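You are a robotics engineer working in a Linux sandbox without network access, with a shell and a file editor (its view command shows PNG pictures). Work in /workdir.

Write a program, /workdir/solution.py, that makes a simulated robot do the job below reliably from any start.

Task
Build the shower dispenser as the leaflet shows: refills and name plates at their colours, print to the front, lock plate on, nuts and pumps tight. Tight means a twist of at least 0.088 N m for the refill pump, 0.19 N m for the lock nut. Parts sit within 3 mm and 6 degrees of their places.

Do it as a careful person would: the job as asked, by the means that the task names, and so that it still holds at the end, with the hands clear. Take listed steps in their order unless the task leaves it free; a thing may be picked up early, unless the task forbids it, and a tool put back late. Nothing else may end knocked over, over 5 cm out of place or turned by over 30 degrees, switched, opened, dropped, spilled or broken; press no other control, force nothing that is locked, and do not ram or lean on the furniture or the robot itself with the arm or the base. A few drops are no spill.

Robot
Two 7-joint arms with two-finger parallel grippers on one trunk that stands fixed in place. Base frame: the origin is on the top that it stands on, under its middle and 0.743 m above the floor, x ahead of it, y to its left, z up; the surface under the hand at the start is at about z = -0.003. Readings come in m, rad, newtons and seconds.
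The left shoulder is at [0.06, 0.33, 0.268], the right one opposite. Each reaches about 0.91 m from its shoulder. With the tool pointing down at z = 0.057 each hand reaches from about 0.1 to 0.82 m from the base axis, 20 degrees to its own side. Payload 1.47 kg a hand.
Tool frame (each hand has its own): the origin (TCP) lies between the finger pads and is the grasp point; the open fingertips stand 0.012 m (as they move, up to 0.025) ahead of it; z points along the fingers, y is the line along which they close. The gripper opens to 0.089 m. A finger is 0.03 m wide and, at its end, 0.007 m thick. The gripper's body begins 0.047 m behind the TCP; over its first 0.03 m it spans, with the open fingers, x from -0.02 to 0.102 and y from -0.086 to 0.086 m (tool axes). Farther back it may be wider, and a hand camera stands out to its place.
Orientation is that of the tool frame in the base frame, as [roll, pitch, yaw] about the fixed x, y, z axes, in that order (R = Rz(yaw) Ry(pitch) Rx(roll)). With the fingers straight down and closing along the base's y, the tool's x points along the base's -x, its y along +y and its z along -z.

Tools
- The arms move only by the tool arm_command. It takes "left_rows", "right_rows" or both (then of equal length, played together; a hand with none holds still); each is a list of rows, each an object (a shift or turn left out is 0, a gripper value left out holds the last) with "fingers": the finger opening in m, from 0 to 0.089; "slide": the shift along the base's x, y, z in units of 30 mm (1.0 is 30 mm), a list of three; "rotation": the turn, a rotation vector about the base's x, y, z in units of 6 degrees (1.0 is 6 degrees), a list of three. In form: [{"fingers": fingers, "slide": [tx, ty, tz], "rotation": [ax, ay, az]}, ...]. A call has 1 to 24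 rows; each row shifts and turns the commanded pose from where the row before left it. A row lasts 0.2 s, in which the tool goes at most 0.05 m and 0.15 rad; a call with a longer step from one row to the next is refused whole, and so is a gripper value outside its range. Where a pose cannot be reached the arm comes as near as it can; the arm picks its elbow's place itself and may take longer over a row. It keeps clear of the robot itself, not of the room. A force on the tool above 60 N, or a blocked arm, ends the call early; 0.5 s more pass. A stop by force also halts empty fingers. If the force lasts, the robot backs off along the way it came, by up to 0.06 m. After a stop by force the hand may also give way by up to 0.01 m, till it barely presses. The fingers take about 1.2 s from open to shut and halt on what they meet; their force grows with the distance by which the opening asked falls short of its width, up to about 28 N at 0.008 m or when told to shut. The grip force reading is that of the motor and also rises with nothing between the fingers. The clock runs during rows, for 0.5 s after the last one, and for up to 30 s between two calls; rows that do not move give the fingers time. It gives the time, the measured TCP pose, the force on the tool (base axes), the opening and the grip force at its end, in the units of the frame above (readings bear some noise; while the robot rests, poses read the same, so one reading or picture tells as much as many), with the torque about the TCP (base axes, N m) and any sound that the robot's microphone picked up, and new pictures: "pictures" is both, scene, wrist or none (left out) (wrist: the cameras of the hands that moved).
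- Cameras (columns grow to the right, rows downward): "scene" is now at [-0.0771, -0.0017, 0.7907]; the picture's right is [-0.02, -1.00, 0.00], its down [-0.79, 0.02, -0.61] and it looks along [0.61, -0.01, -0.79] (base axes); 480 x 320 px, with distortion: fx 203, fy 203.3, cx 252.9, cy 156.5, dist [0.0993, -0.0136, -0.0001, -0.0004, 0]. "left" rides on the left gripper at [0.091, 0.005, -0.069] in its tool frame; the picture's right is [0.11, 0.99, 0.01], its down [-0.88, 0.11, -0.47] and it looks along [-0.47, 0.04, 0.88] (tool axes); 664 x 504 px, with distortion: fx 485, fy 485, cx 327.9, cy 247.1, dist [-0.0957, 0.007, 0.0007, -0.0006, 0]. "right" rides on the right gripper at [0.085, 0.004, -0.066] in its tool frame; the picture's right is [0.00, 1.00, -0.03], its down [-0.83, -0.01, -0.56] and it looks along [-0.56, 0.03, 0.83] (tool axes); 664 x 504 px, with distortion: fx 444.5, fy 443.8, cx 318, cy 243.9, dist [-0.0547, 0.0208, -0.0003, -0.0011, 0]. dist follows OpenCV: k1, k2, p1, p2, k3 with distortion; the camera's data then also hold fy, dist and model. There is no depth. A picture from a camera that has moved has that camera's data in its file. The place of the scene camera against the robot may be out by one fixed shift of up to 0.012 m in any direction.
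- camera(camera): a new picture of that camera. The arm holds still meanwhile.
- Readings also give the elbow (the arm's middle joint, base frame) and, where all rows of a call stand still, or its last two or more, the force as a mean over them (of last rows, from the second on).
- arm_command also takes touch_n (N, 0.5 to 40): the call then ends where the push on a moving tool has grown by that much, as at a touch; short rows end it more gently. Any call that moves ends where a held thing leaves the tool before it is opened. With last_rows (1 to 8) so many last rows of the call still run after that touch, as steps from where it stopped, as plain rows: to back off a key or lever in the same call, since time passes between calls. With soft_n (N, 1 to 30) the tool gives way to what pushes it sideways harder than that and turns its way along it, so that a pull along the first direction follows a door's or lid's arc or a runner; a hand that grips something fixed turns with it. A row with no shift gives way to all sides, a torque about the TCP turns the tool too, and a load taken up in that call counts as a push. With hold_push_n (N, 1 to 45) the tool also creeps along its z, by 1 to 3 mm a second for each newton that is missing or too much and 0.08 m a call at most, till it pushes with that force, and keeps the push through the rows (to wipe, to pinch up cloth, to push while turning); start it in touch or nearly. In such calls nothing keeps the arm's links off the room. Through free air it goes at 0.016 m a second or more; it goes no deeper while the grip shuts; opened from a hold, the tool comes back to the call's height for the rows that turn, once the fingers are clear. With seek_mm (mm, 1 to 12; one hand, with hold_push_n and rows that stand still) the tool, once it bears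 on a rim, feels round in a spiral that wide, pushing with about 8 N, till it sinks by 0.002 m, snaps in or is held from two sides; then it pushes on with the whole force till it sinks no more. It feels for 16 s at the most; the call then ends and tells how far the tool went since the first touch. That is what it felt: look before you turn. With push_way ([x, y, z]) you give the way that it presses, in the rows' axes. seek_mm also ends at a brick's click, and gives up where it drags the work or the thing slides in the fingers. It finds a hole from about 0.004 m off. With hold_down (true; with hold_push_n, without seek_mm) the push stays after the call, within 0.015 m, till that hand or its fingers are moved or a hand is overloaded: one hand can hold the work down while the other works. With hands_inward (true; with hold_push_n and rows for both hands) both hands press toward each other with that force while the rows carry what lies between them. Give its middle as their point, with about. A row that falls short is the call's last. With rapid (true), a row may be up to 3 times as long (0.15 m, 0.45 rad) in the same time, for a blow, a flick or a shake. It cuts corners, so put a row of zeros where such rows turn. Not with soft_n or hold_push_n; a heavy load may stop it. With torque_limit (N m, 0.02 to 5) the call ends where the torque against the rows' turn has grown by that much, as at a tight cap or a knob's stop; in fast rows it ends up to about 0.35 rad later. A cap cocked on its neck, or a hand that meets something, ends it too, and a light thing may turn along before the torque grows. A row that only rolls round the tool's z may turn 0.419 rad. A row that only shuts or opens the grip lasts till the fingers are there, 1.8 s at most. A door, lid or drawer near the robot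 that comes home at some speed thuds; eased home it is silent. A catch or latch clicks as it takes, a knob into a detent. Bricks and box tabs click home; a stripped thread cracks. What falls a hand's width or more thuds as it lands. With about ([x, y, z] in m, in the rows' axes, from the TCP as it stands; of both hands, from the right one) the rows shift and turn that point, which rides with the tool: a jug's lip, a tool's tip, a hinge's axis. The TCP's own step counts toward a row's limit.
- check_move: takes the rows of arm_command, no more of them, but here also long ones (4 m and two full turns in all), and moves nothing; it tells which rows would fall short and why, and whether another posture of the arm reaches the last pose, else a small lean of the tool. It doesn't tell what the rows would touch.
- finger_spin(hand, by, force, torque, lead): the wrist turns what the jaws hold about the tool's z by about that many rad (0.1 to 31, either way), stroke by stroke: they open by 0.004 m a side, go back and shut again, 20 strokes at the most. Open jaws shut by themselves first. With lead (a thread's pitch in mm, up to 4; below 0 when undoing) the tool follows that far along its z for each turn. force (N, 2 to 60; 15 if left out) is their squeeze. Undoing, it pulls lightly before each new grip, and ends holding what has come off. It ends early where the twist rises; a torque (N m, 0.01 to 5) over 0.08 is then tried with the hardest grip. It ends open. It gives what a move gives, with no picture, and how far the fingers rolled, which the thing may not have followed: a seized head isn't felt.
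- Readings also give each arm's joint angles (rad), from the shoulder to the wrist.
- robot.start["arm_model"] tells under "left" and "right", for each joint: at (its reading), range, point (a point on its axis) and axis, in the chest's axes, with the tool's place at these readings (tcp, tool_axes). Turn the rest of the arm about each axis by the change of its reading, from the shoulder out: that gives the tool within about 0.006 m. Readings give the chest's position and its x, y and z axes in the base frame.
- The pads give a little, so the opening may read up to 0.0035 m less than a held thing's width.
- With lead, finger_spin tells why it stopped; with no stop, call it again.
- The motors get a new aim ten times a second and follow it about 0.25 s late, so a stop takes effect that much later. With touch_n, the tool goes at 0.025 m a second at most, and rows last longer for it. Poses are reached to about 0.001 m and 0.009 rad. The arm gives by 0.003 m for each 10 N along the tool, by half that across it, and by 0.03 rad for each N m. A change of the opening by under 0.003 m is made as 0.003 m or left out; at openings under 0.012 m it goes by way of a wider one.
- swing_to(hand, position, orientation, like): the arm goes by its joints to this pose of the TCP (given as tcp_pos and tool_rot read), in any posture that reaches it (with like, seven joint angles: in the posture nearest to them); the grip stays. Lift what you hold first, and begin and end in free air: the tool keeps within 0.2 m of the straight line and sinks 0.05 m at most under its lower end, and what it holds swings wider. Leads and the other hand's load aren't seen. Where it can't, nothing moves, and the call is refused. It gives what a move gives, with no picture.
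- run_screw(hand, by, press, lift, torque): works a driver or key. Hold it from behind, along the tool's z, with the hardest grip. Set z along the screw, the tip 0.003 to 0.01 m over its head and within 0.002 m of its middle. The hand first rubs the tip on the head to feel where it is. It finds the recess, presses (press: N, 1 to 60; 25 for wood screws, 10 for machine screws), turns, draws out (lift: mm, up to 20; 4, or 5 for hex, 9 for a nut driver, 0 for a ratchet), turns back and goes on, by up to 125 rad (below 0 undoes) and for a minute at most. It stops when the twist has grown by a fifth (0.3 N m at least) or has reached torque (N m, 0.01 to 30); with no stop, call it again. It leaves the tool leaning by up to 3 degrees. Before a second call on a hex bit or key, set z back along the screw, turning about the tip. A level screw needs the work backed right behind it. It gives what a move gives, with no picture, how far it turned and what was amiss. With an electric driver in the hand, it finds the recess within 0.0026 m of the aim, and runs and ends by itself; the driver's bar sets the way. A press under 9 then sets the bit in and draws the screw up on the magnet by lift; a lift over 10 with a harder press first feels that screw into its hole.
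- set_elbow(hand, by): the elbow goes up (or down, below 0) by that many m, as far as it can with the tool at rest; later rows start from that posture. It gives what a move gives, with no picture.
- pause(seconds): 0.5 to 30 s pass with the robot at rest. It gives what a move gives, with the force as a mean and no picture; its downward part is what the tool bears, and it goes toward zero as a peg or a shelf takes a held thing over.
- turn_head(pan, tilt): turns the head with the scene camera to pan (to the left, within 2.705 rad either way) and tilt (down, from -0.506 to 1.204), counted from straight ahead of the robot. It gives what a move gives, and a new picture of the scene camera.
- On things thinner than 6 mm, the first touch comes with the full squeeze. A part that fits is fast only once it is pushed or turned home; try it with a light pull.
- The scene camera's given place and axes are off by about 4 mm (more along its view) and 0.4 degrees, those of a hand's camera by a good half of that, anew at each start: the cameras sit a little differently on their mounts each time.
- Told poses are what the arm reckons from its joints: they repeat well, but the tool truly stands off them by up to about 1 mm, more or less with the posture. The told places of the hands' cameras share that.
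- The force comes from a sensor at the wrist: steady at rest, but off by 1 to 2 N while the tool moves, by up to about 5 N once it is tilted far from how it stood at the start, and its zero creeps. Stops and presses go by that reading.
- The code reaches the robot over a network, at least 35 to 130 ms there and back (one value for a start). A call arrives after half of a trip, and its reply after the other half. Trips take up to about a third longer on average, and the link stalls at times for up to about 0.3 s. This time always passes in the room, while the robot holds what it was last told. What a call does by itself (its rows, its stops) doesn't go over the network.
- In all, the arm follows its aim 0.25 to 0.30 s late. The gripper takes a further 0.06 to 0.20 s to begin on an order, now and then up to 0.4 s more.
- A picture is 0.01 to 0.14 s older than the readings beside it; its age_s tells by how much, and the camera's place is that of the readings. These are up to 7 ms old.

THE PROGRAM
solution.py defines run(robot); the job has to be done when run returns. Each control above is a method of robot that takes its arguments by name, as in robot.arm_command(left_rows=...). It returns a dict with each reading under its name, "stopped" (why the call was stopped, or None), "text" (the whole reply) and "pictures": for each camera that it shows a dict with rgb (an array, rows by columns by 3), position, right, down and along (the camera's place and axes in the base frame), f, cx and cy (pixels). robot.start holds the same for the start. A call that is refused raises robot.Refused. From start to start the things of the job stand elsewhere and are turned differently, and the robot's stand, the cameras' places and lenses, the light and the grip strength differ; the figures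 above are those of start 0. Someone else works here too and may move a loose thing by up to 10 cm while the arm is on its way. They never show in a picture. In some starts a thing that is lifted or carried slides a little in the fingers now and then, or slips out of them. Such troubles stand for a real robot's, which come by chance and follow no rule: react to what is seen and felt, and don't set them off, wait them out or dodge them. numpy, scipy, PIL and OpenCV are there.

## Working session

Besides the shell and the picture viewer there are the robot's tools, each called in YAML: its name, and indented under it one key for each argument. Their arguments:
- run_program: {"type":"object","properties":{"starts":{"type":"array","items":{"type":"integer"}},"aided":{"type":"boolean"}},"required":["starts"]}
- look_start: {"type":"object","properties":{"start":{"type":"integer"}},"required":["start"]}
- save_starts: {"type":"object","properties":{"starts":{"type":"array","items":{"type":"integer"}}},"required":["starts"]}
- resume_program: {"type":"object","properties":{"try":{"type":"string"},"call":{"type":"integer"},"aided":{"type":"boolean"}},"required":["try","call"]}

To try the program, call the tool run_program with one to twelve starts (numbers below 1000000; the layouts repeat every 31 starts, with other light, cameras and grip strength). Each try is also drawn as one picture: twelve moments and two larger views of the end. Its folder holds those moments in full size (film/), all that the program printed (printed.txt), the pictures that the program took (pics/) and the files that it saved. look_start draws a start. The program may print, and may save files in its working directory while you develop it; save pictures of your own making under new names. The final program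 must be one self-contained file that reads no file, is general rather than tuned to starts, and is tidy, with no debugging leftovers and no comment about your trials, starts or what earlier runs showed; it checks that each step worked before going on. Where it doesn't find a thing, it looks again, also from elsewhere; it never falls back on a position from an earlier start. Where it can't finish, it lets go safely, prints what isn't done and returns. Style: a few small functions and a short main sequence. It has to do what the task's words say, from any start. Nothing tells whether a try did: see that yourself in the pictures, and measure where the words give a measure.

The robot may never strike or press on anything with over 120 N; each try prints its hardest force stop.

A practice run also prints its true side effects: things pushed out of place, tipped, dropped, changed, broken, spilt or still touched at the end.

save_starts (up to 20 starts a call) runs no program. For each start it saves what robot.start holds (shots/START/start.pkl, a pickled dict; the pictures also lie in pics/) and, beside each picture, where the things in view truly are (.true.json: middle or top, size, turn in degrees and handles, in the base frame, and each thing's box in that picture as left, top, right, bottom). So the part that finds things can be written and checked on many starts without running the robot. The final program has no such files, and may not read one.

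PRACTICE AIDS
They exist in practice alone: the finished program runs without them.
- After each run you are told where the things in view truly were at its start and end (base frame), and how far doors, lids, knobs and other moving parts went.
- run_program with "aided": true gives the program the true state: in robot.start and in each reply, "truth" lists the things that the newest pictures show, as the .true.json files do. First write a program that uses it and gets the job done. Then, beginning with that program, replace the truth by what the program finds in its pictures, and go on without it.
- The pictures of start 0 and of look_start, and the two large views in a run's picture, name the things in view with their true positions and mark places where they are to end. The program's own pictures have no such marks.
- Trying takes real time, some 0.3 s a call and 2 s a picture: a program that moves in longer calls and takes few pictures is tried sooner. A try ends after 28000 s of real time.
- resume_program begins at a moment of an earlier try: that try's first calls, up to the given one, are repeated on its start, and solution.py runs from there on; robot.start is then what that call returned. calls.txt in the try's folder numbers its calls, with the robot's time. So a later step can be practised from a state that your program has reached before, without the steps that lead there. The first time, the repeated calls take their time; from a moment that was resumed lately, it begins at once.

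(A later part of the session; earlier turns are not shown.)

```bash
cd /workdir && cat src/a_geometry.py src/b_parts.py
```

```text
"""Builds the shower dispenser: refills, name plates, lock plate, nuts, pumps.

Lengths are in mm and poses are 4x4 matrices in the base frame. A part's own
frame has z up and its front towards -y.
"""
from collections import namedtuple
from contextlib import suppress
from dataclasses import dataclass, replace
from itertools import islice, permutations, product

import cv2
import numpy as np
from numpy import pi
from numpy.linalg import inv, norm
from scipy.spatial.transform import Rotation

# ---------------------------------------------------------------- geometry

UP = np.array([0.0, 0.0, 1.0])

# An upright prism: middle, half sizes, height range, corner radius, rim radius.
Solid = namedtuple('Solid', 'x y hx hy z0 z1 r fillet hole', defaults=(0, 0, False))


def rod(x, r, z0, z1, fillet=0, hole=False):
    return Solid(x, 0, r, r, z0, z1, r, fillet, hole)


def frame(x=0, y=0, z=0, rx=0, ry=0, rz=0):
    pose = np.eye(4)
    pose[:3, :3] = cv2.Rodrigues(np.array([rx, ry, rz], float))[0]
    pose[:3, 3] = x, y, z
    return pose


def apply(pose, points):
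    return np.asarray(points) @ pose[:3, :3].T + pose[:3, 3]


def unit(v):
    return v / np.maximum(norm(v, axis=-1, keepdims=True), 1e-12)


def wrap(angle):
    return (angle + pi) % (2 * pi) - pi


def heading(v):
    return np.arctan2(v[1], v[0])


def turns(count):
    return np.arange(count) * 2 * pi / count


def turn_between(a, b):
    return Rotation.from_matrix(b[:3, :3] @ a[:3, :3].T).as_rotvec()


def solid_distance(s, points):
    a = np.abs(points[..., 0] - s.x) - (s.hx - s.r)
    b = np.abs(points[..., 1] - s.y) - (s.hy - s.r)
    side = np.hypot(np.maximum(a, 0), np.maximum(b, 0)) + np.minimum(np.maximum(a, b), 0) - s.r
    end = np.maximum(s.z0 - points[..., 2], points[..., 2] - s.z1)
    return np.hypot(np.maximum(side, 0), np.maximum(end, 0)) + np.minimum(np.maximum(side, end), 0)


def hidden(shape, points, eye):
    """Which of the points the shape hides from the eye."""
    result = np.zeros(len(points), bool)
    rays = eye - points + 1e-6
    for s in shape:
        if not s.hole:
            box = np.array([[s.x - s.hx, s.y - s.hy, s.z0], [s.x + s.hx, s.y + s.hy, s.z1]])
            cuts = (box[:, None] - points) / rays
            enter, leave = np.maximum(cuts.min(0).max(1), 0), np.minimum(cuts.max(0).min(1), 1)
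            k = np.flatnonzero(enter < leave)
            inside = points[k] + rays[k] * np.linspace(enter[k], leave[k], 7)[1:-1, :, None]
            result[k] |= (solid_distance(s, inside) < -0.2 - 0.45 * s.fillet).any(0)
    return result


CORNERS = np.array([[1, 1, 0], [-1, 1, 0], [-1, -1, 0], [1, -1, 0]])


def spread(length, gap):
    count = int(np.ceil(length / gap))
    return (np.arange(count) + 0.5) / max(count, 1)


def ring(s, gap):
    """All round a solid: the middle of the nearest corner's arc, and the way out from there."""
    corners = CORNERS * [s.hx - s.r, s.hy - s.r, 0] + [s.x, s.y, 0]
    steps = []
    for q, (a, b) in enumerate(zip(corners, np.roll(corners, -1, 0))):
        steps += [(a, q + t) for t in spread(s.r * 2, gap)]
        steps += [(a + (b - a) * t, q + 1) for t in spread(norm(b - a), gap)]
    core, quarter = map(np.array, zip(*steps))
    return core, np.stack([np.cos(quarter * pi / 2), np.sin(quarter * pi / 2), 0 * quarter], 1)


def surface(s):
    """Points all over a solid."""
    core, out = ring(s, 3)
    rim, middle = core + out * s.r, np.array([s.x, s.y, 0])
    walls = [rim + UP * z for z in np.linspace(s.z0, s.z1, 2 + int((s.z1 - s.z0) / 12))]
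    return np.vstack(walls + [middle + (rim - middle)[::3] * t + UP * s.z1 for t in spread(s.hy, 15)])


def rim_edges(s, eye, gap):
    """Points and tangents of a solid's upper and lower rim as the eye sees them."""
    core, out = ring(s, gap)
    along = np.cross(UP, out)
    rims = (s.z1, 1), (s.z0, -1)
    for z, up in [rims[int(eye[2] < s.z0)]] if s.hole else rims:
        points = core + out * (s.r - s.fillet) + UP * (z - up * s.fillet)
        normal = unit(np.cross(along, points - eye))
        normal *= np.sign(np.sum(normal * (out + up * UP), 1))[:, None]
        keep = (s.fillet < 1.5) | (normal[:, 2] * up > -0.1) & (np.sum(normal * out, 1) > -0.1)
        yield (points + normal * s.fillet)[keep], along[keep]


def side_edges(s, eye, gap):
    """Points and tangents of a solid's upright edges as the eye sees them."""
    height = s.z1 - s.z0 - 2 * s.fillet
    line = np.outer(s.z0 + s.fillet + height * spread(height, gap), UP)
    for corner in CORNERS:
        core = corner * [s.hx - s.r, s.hy - s.r, 0] + [s.x, s.y, 0]
        side = unit(np.cross(UP, core - eye))
        side *= np.sign(side @ corner)
        if not s.hole and (s.r < 1.5 or (side * corner >= 0).all()):
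            yield line + core + side * s.r, 0 * line + UP


def outline(shape, eye, gap, edges=(rim_edges, side_edges)):
    pieces = [piece for s in shape for kind in edges for piece in kind(s, eye, gap)]
    points, tangents = map(np.vstack, zip(*pieces))
    seen = ~hidden(shape, points, eye)
    return points[seen], tangents[seen]


# ---------------------------------------------------------------- the parts, at nominal size

BAYS, POSTS = (-56, 0, 56), (-97.4, 97.4)
DECK, SLOT_Y, SLOT_TOP, POCKET_TOP, POST_TOP, STUD_TOP = 13, -53.6, 25.3, 32.8, 112.1, 133
NUT_SEAT, PUMP_SEAT = POST_TOP + 5, 107.3
SHAPES = {
    'stand': [Solid(0, -13.9, 110.8, 53.9, 3.3, DECK, 2, 2)]
    + [Solid(x, 0, 26.3, 26.3, DECK, POCKET_TOP) for x in BAYS]
    + [Solid(x, 0, 23.4, 23.4, DECK, POCKET_TOP, hole=True) for x in BAYS]
    + [Solid(x, SLOT_Y, 25.15, 6, DECK, SLOT_TOP) for x in BAYS]
    + [Solid(x, SLOT_Y, 22.15, 2.95, DECK, SLOT_TOP, hole=True) for x in BAYS]
    + [rod(x, 6.73, DECK, POST_TOP) for x in POSTS]
    + [rod(x, 3.95, POST_TOP, STUD_TOP, 1) for x in POSTS],
    'refill': [Solid(0, 0, 22.6, 22.6, 0, 98.3, 5.5, 5.5), rod(0, 11.7, 98.3, 117.1),
               rod(0, 7.6, 50, 117.1, hole=True)],
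    'name plate': [Solid(0, 0, 21.4, 2.2, 0, 30.9, 0.3, 0.3)],
    'lock plate': [Solid(0, 0, 110.4, 19.6, 0, 4.7)]
    + [rod(x, 13.15, 0, 4.7, hole=True) for x in BAYS]
    + [rod(x, 4.25, 0, 4.7, hole=True) for x in POSTS],
    'nut': [rod(0, 13, 4.6, 14.4), rod(0, 7.5, 0, 4.6), rod(0, 4.6, 0, 14.4, hole=True)],
    'pump': [rod(0, 15.2, 0, 16.6, 0.7), rod(0, 10.6, 30.3, 39.8, 0.5), rod(0, 3.9, 16.6, 30.3),
             rod(0, 2.5, -50, 0), Solid(0, -13.6, 2.7, 9.7, 32.7, 38.5, 2.6, 2.6)],
    'name plate holder': [Solid(0, 0, 26, 6, -2, 11)],
    'pump holder': [rod(0, 10.8, -54, -1)],
    'rails': [Solid(x, 0, 6, 28, -12, 0) for x in (-59, 59)],
    'leaflet': [Solid(0, 146, 210, 146, 0, 3)],
}
SURFACES = {kind: np.vstack([surface(s) for s in shape if not s.hole]) for kind, shape in SHAPES.items()}
# Hue, its tolerance, and the least saturation.
COLOURS = {'orange': (24, 13, 0.45), 'purple': (276, 35, 0.22), 'teal': (179, 24, 0.28), 'brass': (40, 13, 0.4)}
TAGS = ('orange', 'purple', 'teal')
# The heights of the lines of print on a part's front.
PRINT = {'refill': (31, 42.3, 58.5, 84.6), 'name plate': (20.6,)}
# How often a shape repeats in a full turn.
SYMMETRY = {'refill': 4, 'name plate': 2, 'lock plate': 2, 'nut': 24}
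# The height above the table at which a part is laid out; the ways and the heights at which it may rest after a fall.
LAID_OUT = {'refill': 3.5, 'lock plate': 15.5, 'pump': 56, 'name plate': 3, 'nut': 3}
LYING = {kind: frame(z=SHAPES[kind][0].hy, rx=-pi / 2) for kind in ('refill', 'name plate', 'nut')}
LYING['pump'] = frame(z=18.3, rx=-pi / 2 - 0.21)
FALLEN = {kind: [frame(), rest] for kind, rest in LYING.items()} | {
    'lock plate': [frame()], 'pump': [LYING['pump'] @ frame(rz=roll) for roll in (-2, 2)]}
LANDINGS = {'refill': (2, DECK, POCKET_TOP), 'name plate': (2, DECK, SLOT_TOP + 3), 'lock plate': (2, DECK, STUD_TOP - 2),
            'nut': (2, DECK, NUT_SEAT), 'pump': (2, DECK)}
# How a part is held: the tool's yaws and pitches against it; the height of the fingertips and the
# width there while it stands; the same, and the gap under the fingers, while it lies; the heights
# above its seat at which it enters and is let go; and how far it has to go straight up to be free.
Hold = namedtuple('Hold', 'yaws pitches standing lying entry release rise')
HOLDS = {
    'refill': Hold(turns(4), (0, 0.2, -0.2), (66, 45.2), (50, 45.2, 12.5), 20, 0, 125),
    'name plate': Hold(turns(2) - pi / 2, (0, 0.1, -0.1, 0.25, -0.25), (19, 43), (2, 43, 0.7), 12.5, 6.5, 30),
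    'lock plate': Hold(turns(2), (0,), (-7, 39.2), None, 21, 8, 35),
    'nut': Hold(turns(24), (0, 0.2, -0.2, -0.5, -0.9), (2, 26), (1, 26, 0.7), 16, 7, 30),
    'pump': Hold(np.add.outer(turns(2) - pi / 2, [0, -0.25, 0.25]).ravel(), (0,), (21, 21.2), (-4, 30.4, 0.7), 13, 6.7, 70),
}
# For turning a part: the height of the fingertips, the opening that clears it all round, and the twist (N m) that is tight.
Thread = namedtuple('Thread', 'tips opening twist')
THREADS = {'nut': Thread(4, 32, 0.19), 'pump': Thread(27, 49, 0.088)}
PUMP_TURNS = 3 * pi, 5 * pi  # the least and the most that a pump turns on its thread
```

```bash
cd /workdir && cat src/c_vision.py
```

```text
@dataclass(eq=False)
class Thing:
    kind: str
    pose: np.ndarray
    size: float = 1.0
    colour: str = None
    added: tuple = ()  # further solids, at their true size

    @property
    def shape(self):
        return [Solid(*np.multiply(s[:8], self.size), s.hole) for s in SHAPES[self.kind]] + list(self.added)

    @property
    def place(self):
        return self.pose[:3, 3]

    @property
    def upright(self):
        return self.pose[2, 2] > 0.7

    @property
    def inverted(self):
        return self.pose[2, 2] < -0.7

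    @property
    def flip(self):
        return frame(z=self.shape[0].z1, ry=pi)

    def __str__(self):
        return f'{self.colour or ""} {self.kind}'.strip()

    def at(self, pose):
        return replace(self, pose=pose)

    def point(self, *points):
        """Points given in the part's nominal measures, in the base frame."""
        return apply(self.pose, np.multiply(points, self.size))

    def turned(self, yaw):
        return self.at(frame(*self.place, rz=yaw) @ frame(*-self.place) @ self.pose)

    def flipped(self):
        return self.at(self.pose @ self.flip)

    def holders(self):
        """What may hide its foot while it stands on its tray."""
        kind = f'{self.kind} holder'
        return [Thing(kind, self.pose, self.size)] if kind in SHAPES and self.upright else []

    def surface(self):
        return apply(self.pose, SURFACES[self.kind] * self.size)

    def core(self):
        """Some points well inside its main body."""
        s = SHAPES[self.kind][0]
        return self.point(*(np.vstack([CORNERS, CORNERS * [0, 1, 0]]) * [0.55 * s.hx, 0.55 * s.hy, 0] + [s.x, s.y, (s.z0 + s.z1) / 2]))

    def distance(self, points):
        points = apply(inv(self.pose), points)
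        outside = np.min([solid_distance(s, points) for s in self.shape if not s.hole], 0)
        return np.max([outside] + [-solid_distance(s, points) for s in self.shape if s.hole], 0)

    def overlaps(self, others):
        inside = 0.6 * self.surface() + 0.4 * self.core().mean(0)
        return any(other.distance(inside).min() < -1 for other in others)


def clearance(shape, poses, things):
    """How near the shape comes to any of the things, in any of these poses (20 at most)."""
    points = np.vstack([np.empty((0, 3))] + [thing.surface() for thing in things])
    reach = np.max([[abs(s.x) + s.hx, abs(s.y) + s.hy, s.z1] for s in shape], 0) + 20
    points = np.vstack([apply(inv(pose), points) for pose in poses])
    near = points[(np.abs(points[:, :2]) < reach[:2]).all(1) & (points[:, 2] < reach[2])]
    return min(solid_distance(s, near).min(initial=20) for s in shape)


# ---------------------------------------------------------------- seeing

FAIR_FIT, CLOSE_FIT, GOOD_FIT = 0.45, 0.55, 0.65


class Setback(Exception):
    """A step did not go as planned."""


def fingertip(width):
    return np.sqrt(55 ** 2 - (width / 2 - 9) ** 2) - 30


def sample(image, pixels):
    grid = pixels.astype(np.float32).reshape(len(pixels), -1, 2)
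    return cv2.remap(image, grid, None, cv2.INTER_LINEAR).reshape(pixels.shape[:-1] + image.shape[2:])


def edge_direction(image):
    """The edges of a picture as complex numbers with twice their angle (from its rows' axis to its columns')."""
    flat = np.sqrt(image + 20)
    twice = -np.sum((cv2.Sobel(flat, -1, 0, 1) + 1j * cv2.Sobel(flat, -1, 1, 0)) ** 2, 2)
    real, imag, power = (cv2.GaussianBlur(m, (0, 0), 0.8) for m in (twice.real, twice.imag, np.abs(twice)))
    return (real + 1j * imag) / (power + 12)


class View:
    """One picture of a hand camera."""

    def __init__(self, picture, arm):
        self.lens, self.arm = picture, arm
        self.tool, width = arm.pose, arm.width
        axes = np.transpose([picture['right'], picture['down'], picture['along']])
        self.told = frame(*np.multiply(picture['position'], 1000) + arm.offset, *Rotation.from_matrix(axes).as_rotvec())
        self.tone = cv2.GaussianBlur(picture['rgb'].astype(np.float32), (0, 0), 0.8)
        self.edges = edge_direction(self.tone)
        self.grain = np.median(norm(np.diff(np.sqrt(cv2.blur(self.tone, (1, 5)) + 20), axis=1), axis=2)) + 0.01
        self.clear = np.pad(np.ones(np.subtract(self.tone.shape[:2], 10), np.float32), 5)
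        for side in (-1, 1):
            for x, out, back in ((16, 8, -1.5), (9, 14, 8)):
                box = product((-x, x), side * (width / 2 + np.array([-0.3, out])), fingertip(width) - np.array([back, 60]))
                self.blank(apply(self.tool, list(box)))

    def blank(self, points):
        """From now on, what lies behind these points counts as hidden."""
        cv2.fillConvexPoly(self.clear, cv2.convexHull(self.pixels(points).astype(np.int32)), 0)

    @property
    def pose(self):
        return self.told @ self.arm.mount_error

    def project(self, points):
        """Pixels of points given in the camera's axes."""
        x, y = np.moveaxis(np.clip(points[..., :2] / np.maximum(points[..., 2:], 1), -1.3, 1.3), -1, 0)
        k1, k2, p1, p2, k3 = self.lens['dist']
        r = x * x + y * y
        gain = 1 + r * (k1 + r * (k2 + r * k3))
        u = x * gain + 2 * p1 * x * y + p2 * (r + 2 * x * x)
        v = y * gain + p1 * (r + 2 * y * y) + 2 * p2 * x * y
        return np.stack([self.lens['f'] * u + self.lens['cx'], self.lens['fy'] * v + self.lens['cy']], -1)

    def pixels(self, points):
        return self.project(apply(inv(self.pose), points))

    def sees(self, points, others=()):
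        if not len(points):
            return np.zeros(0, bool)
        seen = sample(self.clear, self.pixels(points)) > 0.9
        for other in others:
            back = inv(other.pose)
            seen &= ~hidden(other.shape, apply(back, points), apply(back, self.pose[:3, 3]))
        return seen

    def colours(self, points):
        return sample(self.tone, self.pixels(points))

    def likeness(self, points, colour):
        """How much (0 to 1) the picture has that colour at the points."""
        hue, tolerance, saturation = COLOURS[colour]
        rgb = (self.colours(points) / self.arm.grey).astype(np.float32)
        hsv = cv2.cvtColor(rgb.reshape(-1, 1, 3), cv2.COLOR_RGB2HSV).reshape(rgb.shape)
        return np.clip(2.5 - 2.5 * np.abs(hsv[..., 0] - hue) / tolerance, 0, 1) * np.clip(3 * hsv[..., 1] / saturation - 2, 0, 1)

    def best_shift(self, pixels, normals, reach):
        """The shift that lays an outline best on the picture's edges."""
        edges, span = np.pad(self.edges, reach), 2 * reach + 1
        score = sum((edges[v:v + span, u:u + span] * complex(*normal) ** 2).real
                    for (u, v), normal in zip(np.round(pixels).astype(int), normals))
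        shifts = np.mgrid[-reach:reach + 1, -reach:reach + 1][::-1]
        score *= 1 - 0.1 * np.sum(shifts ** 2, 0) / (reach ** 2 + 1)
        return shifts.reshape(2, -1)[:, score.argmax()]

    def nearest_edges(self, pixels, normals, reach):
        """Distance along each normal to the likeliest edge, and its strength (0 to 1)."""
        steps = np.arange(-reach - 1, reach + 1.01, 0.5)
        lines = pixels[:, None] + normals[:, None] * steps[:, None]
        along = (normals[:, ::-1] * [1, -1])[:, None]
        profile = np.sqrt(sum(sample(self.tone, lines + k * along) for k in (-2, -1, 0, 1, 2)) / 5 + 20)
        slope = norm(profile[:, 2:] - profile[:, :-2], axis=2)
        before, here, after = slope[:, :-2], slope[:, 1:-1], slope[:, 2:]
        score = ((here > before) & (here >= after)) * np.sqrt(here) * np.exp(-(steps[2:-2] / reach) ** 2)
        offset = steps[2:-2] + 0.25 * (after - before) / np.maximum(2 * here - before - after, 1e-6)
        top = np.arange(len(score)), score.argmax(1)
        strength = (score[top] > 0) * np.clip(here[top] / self.grain / 3 - 0.7, 0, 1)
        return np.where(strength > 0, offset[top], 0), strength


def fit_edges(thing, views, others, in_camera, sigma, slack):
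    """Fits the parameters x of in_camera(x, view), the thing's pose in each camera, to the pictures' edges.

    The thing may be up to slack mm from where x = 0 puts it.
    Returns x and the share of the thing's outline that lies on an edge."""
    x, share = np.zeros(len(sigma)), 0
    for leeway, reach in ((1, 6), (1, 5), (0.5, 4), (0.3, 3), (0, 3), (0, 2), (0, 2)):
        misses, slopes, strengths = [], [], []
        for view in views:
            pose = in_camera(x * sigma, view)
            mm = norm(pose[:3, 3]) / view.lens['f']
            points, tangents = outline(thing.shape, inv(pose)[:3, 3], 4 * mm)
            seen = view.sees(apply(view.pose @ pose, points), others)
            if seen.any():
                points, tangents = points[seen], tangents[seen]
                pixels = view.project(apply(pose, points))
                normals = unit(view.project(apply(pose, points + tangents / 10)) - pixels)[:, ::-1] * [1, -1]
                shift = view.best_shift(pixels, normals, int(leeway * slack / mm))
                miss, strength = view.nearest_edges(pixels + shift, normals, reach)
                nudged = [view.project(apply(in_camera((x + dx) * sigma, view), points)) for dx in np.eye(len(x)) / 100]
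                slopes.append(100 * np.sum((nudged - pixels) * normals, 2).T)
                misses.append(miss + normals @ shift)
                strengths.append(strength)
        if not misses:
            return x * sigma, 0
        miss, slope, strength = map(np.concatenate, (misses, slopes, strengths))
        step = 0 * x
        for tolerance in reach * np.array([4, 1, 0.6, 0.4, 0.4, 0.4]):
            weight = 0.3 * strength / (1 + ((miss - slope @ step) / tolerance) ** 2) ** 2
            step = np.linalg.solve(slope.T @ (slope * weight[:, None]) + np.eye(len(x)), slope.T @ (weight * miss) - x)
        x = x + step
        share = np.sum(strength * (np.abs(miss - slope @ step) < 1.2)) / (len(miss) + 8)
    return x * sigma, share


def refine(thing, views, others=(), sigma=(3, 3, 1, 0, 0, 0.05), slack=5, pivot=None):
    """The thing where the pictures show it, and how well it fits there. It is moved in the pivot's axes."""
    pivot = frame(*thing.place) if pivot is None else pivot

    def moved(x):
        return pivot @ frame(*x) @ inv(pivot) @ thing.pose

    x, share = fit_edges(thing, views, others, lambda x, view: inv(view.pose) @ moved(x), np.array(sigma), slack)
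    seen = thing.at(moved(x))
    return seen, share * min(1, 2 * tint(seen, views, others)) if thing.colour else share


def best(fits):
    return max(fits, key=lambda fit: fit[1], default=(None, 0))


def settle(thing, views, others, yaws=(0,), slack=5):
    """Like refine, for a thing that may lean. It is taken to lean only where that fits clearly better."""
    fits = [(*refine(thing.turned(yaw), views, others, sigma=(3, 3, 3, lean, lean, 0.1), slack=slack), lean)
            for yaw, lean in product(yaws, (0, 0.15))]
    return best((seen, fit - lean / 2) for seen, fit, lean in fits)


def confirm(seen, fit, least=FAIR_FIT):
    if fit < least:
        raise Setback(f'the {seen} is not where it was expected')
    return seen.pose


def consensus(views, grid, measure):
    """The mean of measure(view, grid) over the views that see each point."""
    seen = [cv2.erode(sample(view.clear, view.pixels(grid)), None) for view in views]
    return sum(part * measure(view, grid) for view, part in zip(views, seen)) / (sum(seen) + 0.5)


def match(maps, points, weights, yaws, cell):
    """The mean of weight * map at the points, for each turn and shift of the points."""
    spots = points @ [1, 1j, 0] / cell
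    margin = int(np.abs(spots).max()) + 2
    padded = {id(m): np.pad(m, margin) for m in {id(m): m for m in maps}.values()}
    rows, columns = maps[0].shape
    scores = np.zeros((len(yaws), rows, columns), np.float32)
    for score, turn in zip(scores, np.exp(1j * yaws)):
        for level, spot, weight in zip(maps, spots * turn, weights(turn)):
            i, j = margin + round(spot.real), margin + round(spot.imag)
            score += (padded[id(level)][i:i + rows, j:j + columns] * weight.item()).real
    return scores / len(points)


def search(thing, views, low, high, cell, yaws):
    """Likely poses, best first, of a thing that rests as given, anywhere between two corners."""
    grid = np.moveaxis(np.mgrid[low[0]:high[0]:cell, low[1]:high[1]:cell, 0:1][..., 0], 0, -1)
    gap = 1.5 + max(s.hx + s.hy for s in thing.shape) / 15
    points, tangents = outline(thing.shape, apply(inv(thing.pose), [1, 2, 1e4]), gap)
    points, tangents = apply(thing.pose, points), tangents @ thing.pose[:3, :3].T @ [1, 1j, 0]
    points, tangents = points[np.abs(tangents) > 0.8], tangents[np.abs(tangents) > 0.8]
    heights = np.round(points[:, 2] / 3) * 3
    levels = {z: consensus(views, grid + UP * z, lambda view, at: edge_direction(view.colours(at)))
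              for z in set(heights)}
    scores = match([levels[z] for z in heights], points, lambda turn: (tangents * turn).conj() ** 2, yaws, cell)
    if thing.colour:
        core = thing.core()
        within, above = (consensus(views, grid + UP * z, lambda view, at: view.likeness(at, thing.colour))
                         for z in (core[:, 2].mean(), heights.max() + 8))
        around = cv2.blur(within, (int(3 * np.ptp(points[:, :2]) / cell),) * 2)
        alone = within * (1 - thing.upright * above ** 2) * (1 - around) ** 2
        scores *= match([alone] * len(core), core, lambda turn: np.ones(len(core)), yaws, cell)
    score, yaw = scores.max(0), yaws[scores.argmax(0)]
    while True:
        top = np.unravel_index(score.argmax(), score.shape)
        yield thing.at(frame(*grid[top], rz=yaw[top]) @ thing.pose)
        score[norm(grid - grid[top], axis=2) < 15] = -1


def tint(thing, views, others):
    """How much of the thing shows its own colour."""
    core = thing.core()
    likeness = np.concatenate([view.likeness(core, thing.colour)[view.sees(core, others)] for view in views])
    return (likeness.sum() + 0.5) / (len(likeness) + 1)


def lettering(thing, view, others):
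    """By how much the lines of print on the thing's front are lighter than the gaps between them."""
    if thing.kind not in PRINT:
        return 0
    front = -SHAPES[thing.kind][0].hy
    rows = [thing.point(*product(range(-13, 14), [front], np.add(PRINT[thing.kind], up))) for up in (-5, 0, 5)]
    seen = np.all([view.sees(row, others + [thing]) for row in rows], 0)
    below, line, above = (np.log(view.colours(row) + 10).mean(1) for row in rows)
    return np.mean(seen * np.clip(line - np.maximum(below, above), 0, 0.2))


def read_tags(stand, views):
    """The colour of each bay."""
    def likeness(x, colour):
        tag = stand.point(*product(range(x - 15, x + 16, 5), [SLOT_Y - 6.4], (17.5, 19, 20.5)))
        return max(np.mean(view.likeness(tag, colour) * view.sees(tag, [stand])) for view in views)

    score, order = max((sum(map(likeness, BAYS, order)), order) for order in permutations(TAGS))
    if score < 1.2:
        raise Setback('the colour tags of the stand cannot be read')
    return dict(zip(BAYS, order))
```

```bash
cd /workdir && cat src/d_arms.py src/e_bench.py
```

```text
# ---------------------------------------------------------------- the arms

WIDE_OPEN, WRIST_RANGE, TRIAL_LIFT = 89, 2.6, 8
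# An arm keeps its wrist within these distances of its shoulder, and turns outwards by no more than this.
NEAREST, FARTHEST, OUTWARDS = 225, 641, 0.22
UPPER_ARM, FOREARM = 298, 351


def down(yaw, pitch=0):
    """The tool pointing down, with its camera on the side yaw and its body leaning that way by pitch."""
    return frame(rz=yaw) @ frame(ry=pitch) @ frame(rx=pi)


def hand_shape(width):
    """Boxes round the hand, in the tool frame: fingers, links, body, cable, camera, wrist."""
    w, t = width / 2, fingertip(width)
    finger = [(15, 7, t - 45, t), (8, 13, t - 45, t - 8), (8, 24, t - 66, t - 36), (8, 38, t - 80, t - 50), (8, 53, t - 92, t - 62)]
    return [Solid(0, side * (w + thick / 2), hx, thick / 2, z0, z1) for hx, thick, z0, z1 in finger for side in (-1, 1)] + [
        Solid(0, 0, 24, 53, -120, -47), Solid(-28, 0, 28, 16, -120, -83),
        Solid(91, 0, 21, 25, -120, -59), Solid(0, 0, 45, 53, -290, -120)]


HAND_CORNERS = np.array([(s.x + x, y, s.z1) for s in hand_shape(0)[-4:] for x in (-s.hx, s.hx) for y in (-s.hy, s.hy)])


class Dropped(Setback):
    """The hand has lost its load."""


class NoWay(Setback):
    """The robot has refused a move."""


class Arm:
    def __init__(self, robot, name, side):
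        self.robot, self.name, self.side = robot, name, side
        self.shoulder = np.array([60, 330 * side, 268])
        self.home = frame(285, 370 * side, 560) @ down(0.8 * side)
        self.mount_error, self.grey = np.eye(4), np.ones(3)
        self.offset = np.zeros(3)  # added to its readings, so that both arms agree
        self.load = self.picked_at = None  # what it holds (in the tool frame), and where that came from
        self.read(robot.start)
        self.aim, self.opening = self.pose, self.width  # as last ordered

    def read(self, reply):
        place, angles, width, force, torque = (reply[f'{self.name}_{key}']
                                               for key in ('tcp_pos', 'tool_rot', 'width', 'force', 'ft_torque'))
        self.pose = frame(*np.multiply(place, 1000) + self.offset, *Rotation.from_euler('xyz', angles).as_rotvec())
        self.width, self.pull, self.twist = 1000 * width, -force[2], torque[2]

    def call(self, control, **arguments):
        try:
            reply = getattr(self.robot, control)(**arguments)
        except self.robot.Refused as refusal:
            self.aim = self.pose
            raise NoWay(refusal) from None
        self.read(reply)
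        if reply['stopped']:
            self.aim = self.pose
        if 'left the tool' in (reply['stopped'] or '') or self.load and self.width < 15:
            lost, self.load = self.load or 'part', None
            raise Dropped(f'the {lost} slipped out of the fingers')
        return reply['stopped']

    def rows(self, rows, **options):
        for first in range(0, len(rows), 24):
            if stopped := self.call('arm_command', **{f'{self.name}_rows': rows[first:first + 24]}, **options):
                return stopped

    def push(self, *poses, **options):
        """Goes through the poses in straight lines. Tells what stopped it, if anything did."""
        rows = []
        for a, b in zip((self.aim,) + poses, poses):
            shift, turn = (b - a)[:3, 3] / 30, np.degrees(turn_between(a, b)) / 6
            count = int(max(norm(shift), norm(turn)) + 0.999)
            rows += [{'slide': list(shift / count), 'rotation': list(turn / count)} for _ in range(count)]
        self.aim = poses[-1]
        return self.rows(rows, **options)

    def move(self, *poses, **options):
        """Goes through free air, and makes up for what it falls short."""
        for way, tolerance in ((poses, 1.6), (poses[-1:], 5)):
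            if stopped := self.push(*way, **options):
                raise Setback(stopped)
            if norm((self.pose - self.aim)[:3, 3]) < tolerance:
                return
            self.aim = self.pose
        raise Setback(f'the {self.name} arm fell short')

    def roll(self, angle, rate, **options):
        count = int(np.ceil(abs(angle) / rate))
        self.aim = self.aim @ frame(rz=-angle)
        return self.rows([{'rotation': [0, 0, np.degrees(angle / count) / 6]} for _ in range(count)], **options)

    def grip(self, width):
        if abs(width - self.width) > 1:
            self.opening = width
            self.rows([{'fingers': width / 1000}])

    def held_fast(self):
        """Tries what the jaws hold with a light pull, and eases off again if it does not come along."""
        start = self.aim = self.pose
        for rise in np.linspace(0, TRIAL_LIFT, 6)[1:]:
            self.push(frame(z=rise) @ start)
            if self.pull > 5.5:
                self.push(start)
                return True
        return False

    def swing(self, pose):
        posture = [-self.side * self.bearing(pose), 0.2, 0, 1.8, 0, 1, self.side * np.clip(self.wrist(pose), -3, 3)]
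        angles = Rotation.from_matrix(pose[:3, :3]).as_euler('xyz')
        self.aim = pose
        if stopped := self.call('swing_to', hand=self.name, position=list((pose[:3, 3] - self.offset) / 1000),
                                orientation=list(angles), like=posture):
            raise Setback(stopped)
        if pose[2, 2] > -0.95:
            self.call('set_elbow', hand=self.name, by=0.1)

    def glide(self, pose):
        """Goes in a straight line between two plumb poses, with the wrist turning within its range."""
        steps = np.linspace(*([*end[:3, 3], self.wrist(end)] for end in (self.aim, pose)), 7)
        self.move(*(frame(*place) @ down(heading(place - self.shoulder) + wrist) for *place, wrist in steps))

    def picture(self):
        self.call('pause', seconds=0.5)
        return View(self.robot.camera(camera=self.name)['pictures'][self.name], self)

    def bearing(self, pose):
        return heading(apply(pose, -247 * UP) - self.shoulder)

    def wrist(self, pose):
        """The angle of the last joint, counter-clockwise from above."""
        return wrap(heading(pose[:, 1]) + pi / 2 - self.bearing(pose))

    def wrist_place(self, pose):
        return apply(pose, [*76 * unit(apply(inv(pose), self.shoulder)[:2]), -247])

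    def stretch(self, pose):
        return norm(self.wrist_place(pose) - self.shoulder)

    def passes(self, pose, thing):
        """Whether the arm, with its elbow up, keeps clear of the thing."""
        wrist, stretch = self.wrist_place(pose), self.stretch(pose)
        way = unit(wrist - self.shoulder)
        rise = np.arccos(min(1, (UPPER_ARM ** 2 - FOREARM ** 2 + stretch ** 2) / (2 * stretch * UPPER_ARM)))
        elbow = self.shoulder + UPPER_ARM * (np.cos(rise) * way + np.sin(rise) * unit(UP - way * way[2]))
        return thing.distance(elbow) > 88 and thing.distance(np.linspace(elbow, [self.shoulder, wrist], 12)).min() > 55

    def within_reach(self, pose, margin=0):
        for _ in range(6):
            outwards = (apply(pose, -247 * UP) - self.shoulder)[:2]
            excess = max(0, self.stretch(pose) + margin - FARTHEST) + min(0, norm(outwards) - NEAREST)
            pose = frame(*-excess * unit(outwards)) @ pose
        return pose


# ---------------------------------------------------------------- the bench

FREE_AIR, OVERVIEW, SLIDING = 195, 340, (3, 3, 0, 0, 0, 0.05)
AREA = (230, -560), (780, 560)


class Bench:
    """What is known to be on the table, and the arms' ways above it."""

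    def __init__(self, robot):
        self.right, self.left = self.arms = Arm(robot, 'right', -1), Arm(robot, 'left', 1)
        self.stand = self.leaflet = None
        self.wanted, self.loose, self.mounted, self.fixtures, self.overview = [], [], [], [], []
        self.in_doubt = False  # whether things may have changed unseen
        self.missed = []  # tool poses at which a part could not be taken
        self.mirages = []  # places at which a closer look showed no part
        self.pump_turn = 0.0  # from catching on its thread to tight

    @property
    def table(self):
        return self.stand.place[2]

    def others(self, *but):
        return [thing for thing in [self.stand, self.leaflet] + self.loose + self.mounted if thing and thing not in but]

    def safe_height(self, pose, load):
        """From this height on, the tool and its load can turn and travel freely."""
        hanging = pose[2, 3] - apply(pose, load.surface())[:, 2].min() if load else 0
        height = FREE_AIR + max(hanging, 25)
        while self.leaflet and self.leaflet.distance([*pose[:2, 3], height + 50]) < 135:
            height += 5
        return height

    def way_up(self, arm, pose, load):
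        climb = max(0, self.safe_height(pose, load) - pose[2, 3])
        return [arm.within_reach(frame(z=z) @ pose) for z in np.linspace(0, climb, int(np.ceil(climb / 30)) + 1)]

    def waypoint(self, arm, pose):
        """A pose near the given one that is easy to swing from and to."""
        plumb = arm.within_reach(frame(*pose[:3, 3]) @ down(heading(pose[:, 1]) + pi / 2), margin=40)
        return arm.within_reach(self.way_up(arm, plumb, arm.load)[-1], margin=25)

    def fly(self, arm, goal):
        """Takes the tool to the goal, or as near above it as is safe. Nothing but its load goes along."""
        if not arm.load and arm.width > arm.opening + 1.2:
            arm.grip(arm.width + 6)
        height = max(self.safe_height(pose, arm.load) for pose in (arm.aim, goal))
        start, end = (arm.within_reach(frame(z=max(0, height - pose[2, 3])) @ pose, margin=15) for pose in (arm.aim, goal))
        arm.move(*self.way_up(arm, arm.aim, arm.load)[1:], start)
        try:
            arm.swing(end)
        except NoWay:
            arm.move(self.waypoint(arm, start))
            with suppress(NoWay):
                arm.swing(arm.home)
                arm.swing(self.waypoint(arm, end))
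            arm.glide(self.waypoint(arm, end))
            arm.move(end)
        arm.move(self.way_up(arm, goal, arm.load)[-1])

    def park(self, arm):
        if norm((arm.pose - arm.home)[:2, 3]) > 30:
            self.fly(arm, arm.home)

    def travel(self, arm, goal):
        self.park(self.left if arm is self.right else self.right)
        self.fly(arm, goal)

    def descend(self, arm, goal):
        arm.move(*self.way_up(arm, goal, arm.load)[::-1], touch_n=5)

    def look(self, arm, point, yaw, pitch=0, height=FREE_AIR):
        """A picture of the point from the side yaw."""
        pose = frame(*point[:2], height, rz=yaw) @ frame(x=130 + 300 * pitch) @ down(0, pitch)
        while arm.side * arm.bearing(pose) > OUTWARDS:
            pose = frame(y=-5 * arm.side) @ pose
        self.travel(arm, arm.within_reach(pose, margin=20))
        arm.grip(WIDE_OPEN)
        return arm.picture()

    def look_from_front(self, arm, point, turn):
        return self.look(arm, point, heading(-self.stand.pose[:, 1]) + turn, height=260)

    def look_over(self, arm, y):
        return [self.look(arm, (480, y), yaw, height=OVERVIEW) for yaw in (pi / 2, 0, -pi / 2)]

    def move_stand(self, pose):
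        shift = pose @ inv(self.stand.pose)
        for thing in [self.stand] + self.mounted:
            thing.pose = shift @ thing.pose

    def assembly(self):
        """The stand and what is mounted on it, as one thing."""
        places = [apply(inv(self.stand.pose), part.place) for part in self.mounted]
        return replace(self.stand, added=[s._replace(x=s.x + x, y=s.y + y, z0=s.z0 + z, z1=s.z1 + z)
                                          for part, (x, y, z) in zip(self.mounted, places) for s in part.shape])

    def sight_stand(self, views):
        self.move_stand(confirm(*refine(self.assembly(), views, self.loose, sigma=SLIDING)))


def find_stand(stand, views):
    found = islice(search(stand.at(frame(z=stand.place[2])), views, (250, -330), (780, 330), 3, turns(90)), 4)
    return best(refine(guess.at(guess.pose @ flip), views, sigma=SLIDING, slack=8)
                for guess in found for flip in (frame(), frame(y=-28, rz=pi), frame(rz=pi)))[0]


def calibrate(bench, arm, views):
    """Measures the stand from several sides, and with it the mount and the colour cast of the arm's camera."""
    stand, front = bench.stand, heading(-bench.stand.pose[:, 1])
    for yaw, pitch in ((0, 0.35), (0.8, -0.35), (pi / 2, 0), (pi, 0.35), (pi + 0.8, -0.35), (-pi / 2, 0)):
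        with suppress(Setback):
            views = views + [bench.look(arm, stand.place, front + yaw, pitch)]

    def in_camera(x, view):
        return inv(view.pose @ frame(*x[5:])) @ stand.pose @ frame(*x[:3], rz=x[3]) @ np.diag([1 + x[4]] * 3 + [1])

    for _ in range(3):
        x, fit = fit_edges(stand, views, (), in_camera, np.array([5, 5, 5, 0.05, 0.03, 3, 3, 5] + [0.005] * 3), 10)
        stand = Thing('stand', stand.pose @ frame(*x[:3], rz=x[3]), stand.size * (1 + x[4]))
        arm.mount_error = arm.mount_error @ frame(*x[5:])
    if fit < GOOD_FIT:
        arm.mount_error = np.eye(4)
        raise Setback('the pictures of the stand do not agree')
    deck = stand.point(*product((-100, -95, 95, 100), [-40], [DECK]))
    greys = np.vstack([view.colours(deck)[view.sees(deck)] for view in views])
    arm.grey = np.median(greys / greys.mean(1, keepdims=True), 0)
    bench.stand = stand
    return views


def get_bearings(bench):
    """Finds the stand and the leaflet, and tells the colour of each bay."""
    heights = []
    for arm in bench.left, bench.right:
        views = bench.look_over(arm, 0)
        bench.stand = find_stand(bench.stand or Thing('stand', frame(z=-4)), views)
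        if not bench.leaflet:
            views += [bench.look(arm, (330, 0), yaw, height=OVERVIEW) for yaw in (-0.6, 0.6)]
            leaflet = Thing('leaflet', frame(z=bench.table, rx=np.radians(65)))
            bench.leaflet = next(search(leaflet, views, (50, -350), (450, 350), 4, np.arange(0.8, 2.4, 0.03)))
        views = calibrate(bench, arm, views)
        heights.append(bench.table)
    bench.left.offset += UP * (heights[1] - heights[0])
    return read_tags(bench.stand, views)


def guesses(bench, part, rest, height):
    """The likeliest free places in the overview for a part that rests so."""
    resting = part.at(frame(z=bench.table + (height + rest[2, 3]) * part.size - rest[2, 3]) @ rest)
    period = 2 * pi / (SYMMETRY.get(part.kind, 1) if resting.upright else 1)
    yaws = np.arange(0, period, 5 / norm(resting.surface()[:, :2], axis=1).max())
    on_stand = height > DECK and height != LAID_OUT[part.kind]
    found = search(resting, bench.overview, *(bench.stand.place + [[-140], [140]] if on_stand else AREA), 2, yaws)
    return islice((guess for guess in islice(found, 40) if not guess.overlaps(bench.others())), 6)


def detect(bench, part, rests, heights, least):
    """Adds the part to the loose things, if the overview shows it. Tells whether it does."""
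    fits = [settle(guess, bench.overview, bench.others() + guess.holders())
            for rest, height in product(rests, heights) for guess in guesses(bench, part, rest, height)]
    found, fit = best((seen, fit - 0.1 * sum(norm(seen.place - place) < 15 for place in bench.mirages))
                      for seen, fit in fits if not seen.overlaps(bench.others()))
    if fit > least:
        bench.loose.append(found)
    return fit > least


def survey(bench):
    """Looks over the whole table, and finds the stand again."""
    bench.overview = bench.look_over(bench.right, -240) + bench.look_over(bench.left, 240)
    stand, fit = refine(bench.assembly(), bench.overview, sigma=SLIDING)
    if fit < CLOSE_FIT:
        stand = find_stand(bench.assembly(), bench.overview + bench.look_over(bench.left, 0))
    bench.move_stand(stand.pose)


def fixtures_under(parts):
    """What the laid-out parts rest in or on. The rails under the lock plate run across the row of pumps."""
    row = [part.place for part in parts if part.kind == 'pump']
    return [holder for part in parts for holder in part.holders()] + [
        Thing('rails', frame(*part.place, rz=heading(row[1] - row[0])), part.size)
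        for part in parts if part.kind == 'lock plate' and len(row) > 1]


def find_parts(bench):
    """Finds the loose parts in the overview; those that are not as they were laid out, from more sides and in any position."""
    bench.loose = []
    missing = [part for kind, height in LAID_OUT.items() for part in bench.wanted
               if part.kind == kind and part not in bench.mounted and not detect(bench, part, [frame()], [height], GOOD_FIT)]
    bench.fixtures = bench.fixtures or fixtures_under(bench.loose)
    if missing:
        bench.overview += bench.look_over(bench.left, 0)
    for part in missing:
        if not detect(bench, part, FALLEN[part.kind], LANDINGS[part.kind], CLOSE_FIT):
            detect(bench, part, [frame()], [LAID_OUT[part.kind]], FAIR_FIT)


def free_spots(bench):
    """Places on the table, the plainest first."""
    grid = np.moveaxis(np.mgrid[320:680:4, -360:360:4, 0:1][..., 0], 0, -1) + UP * bench.table
    edges = np.abs(consensus(bench.overview, grid, lambda view, at: edge_direction(view.colours(at))))
    clutter = cv2.blur(edges ** 2, (19, 19))[9:-9:6, 9:-9:6].ravel()
    return [Thing('table', frame(*spot)) for spot in grid[9:-9:6, 9:-9:6].reshape(-1, 3)[clutter.argsort()[:40]]]
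```

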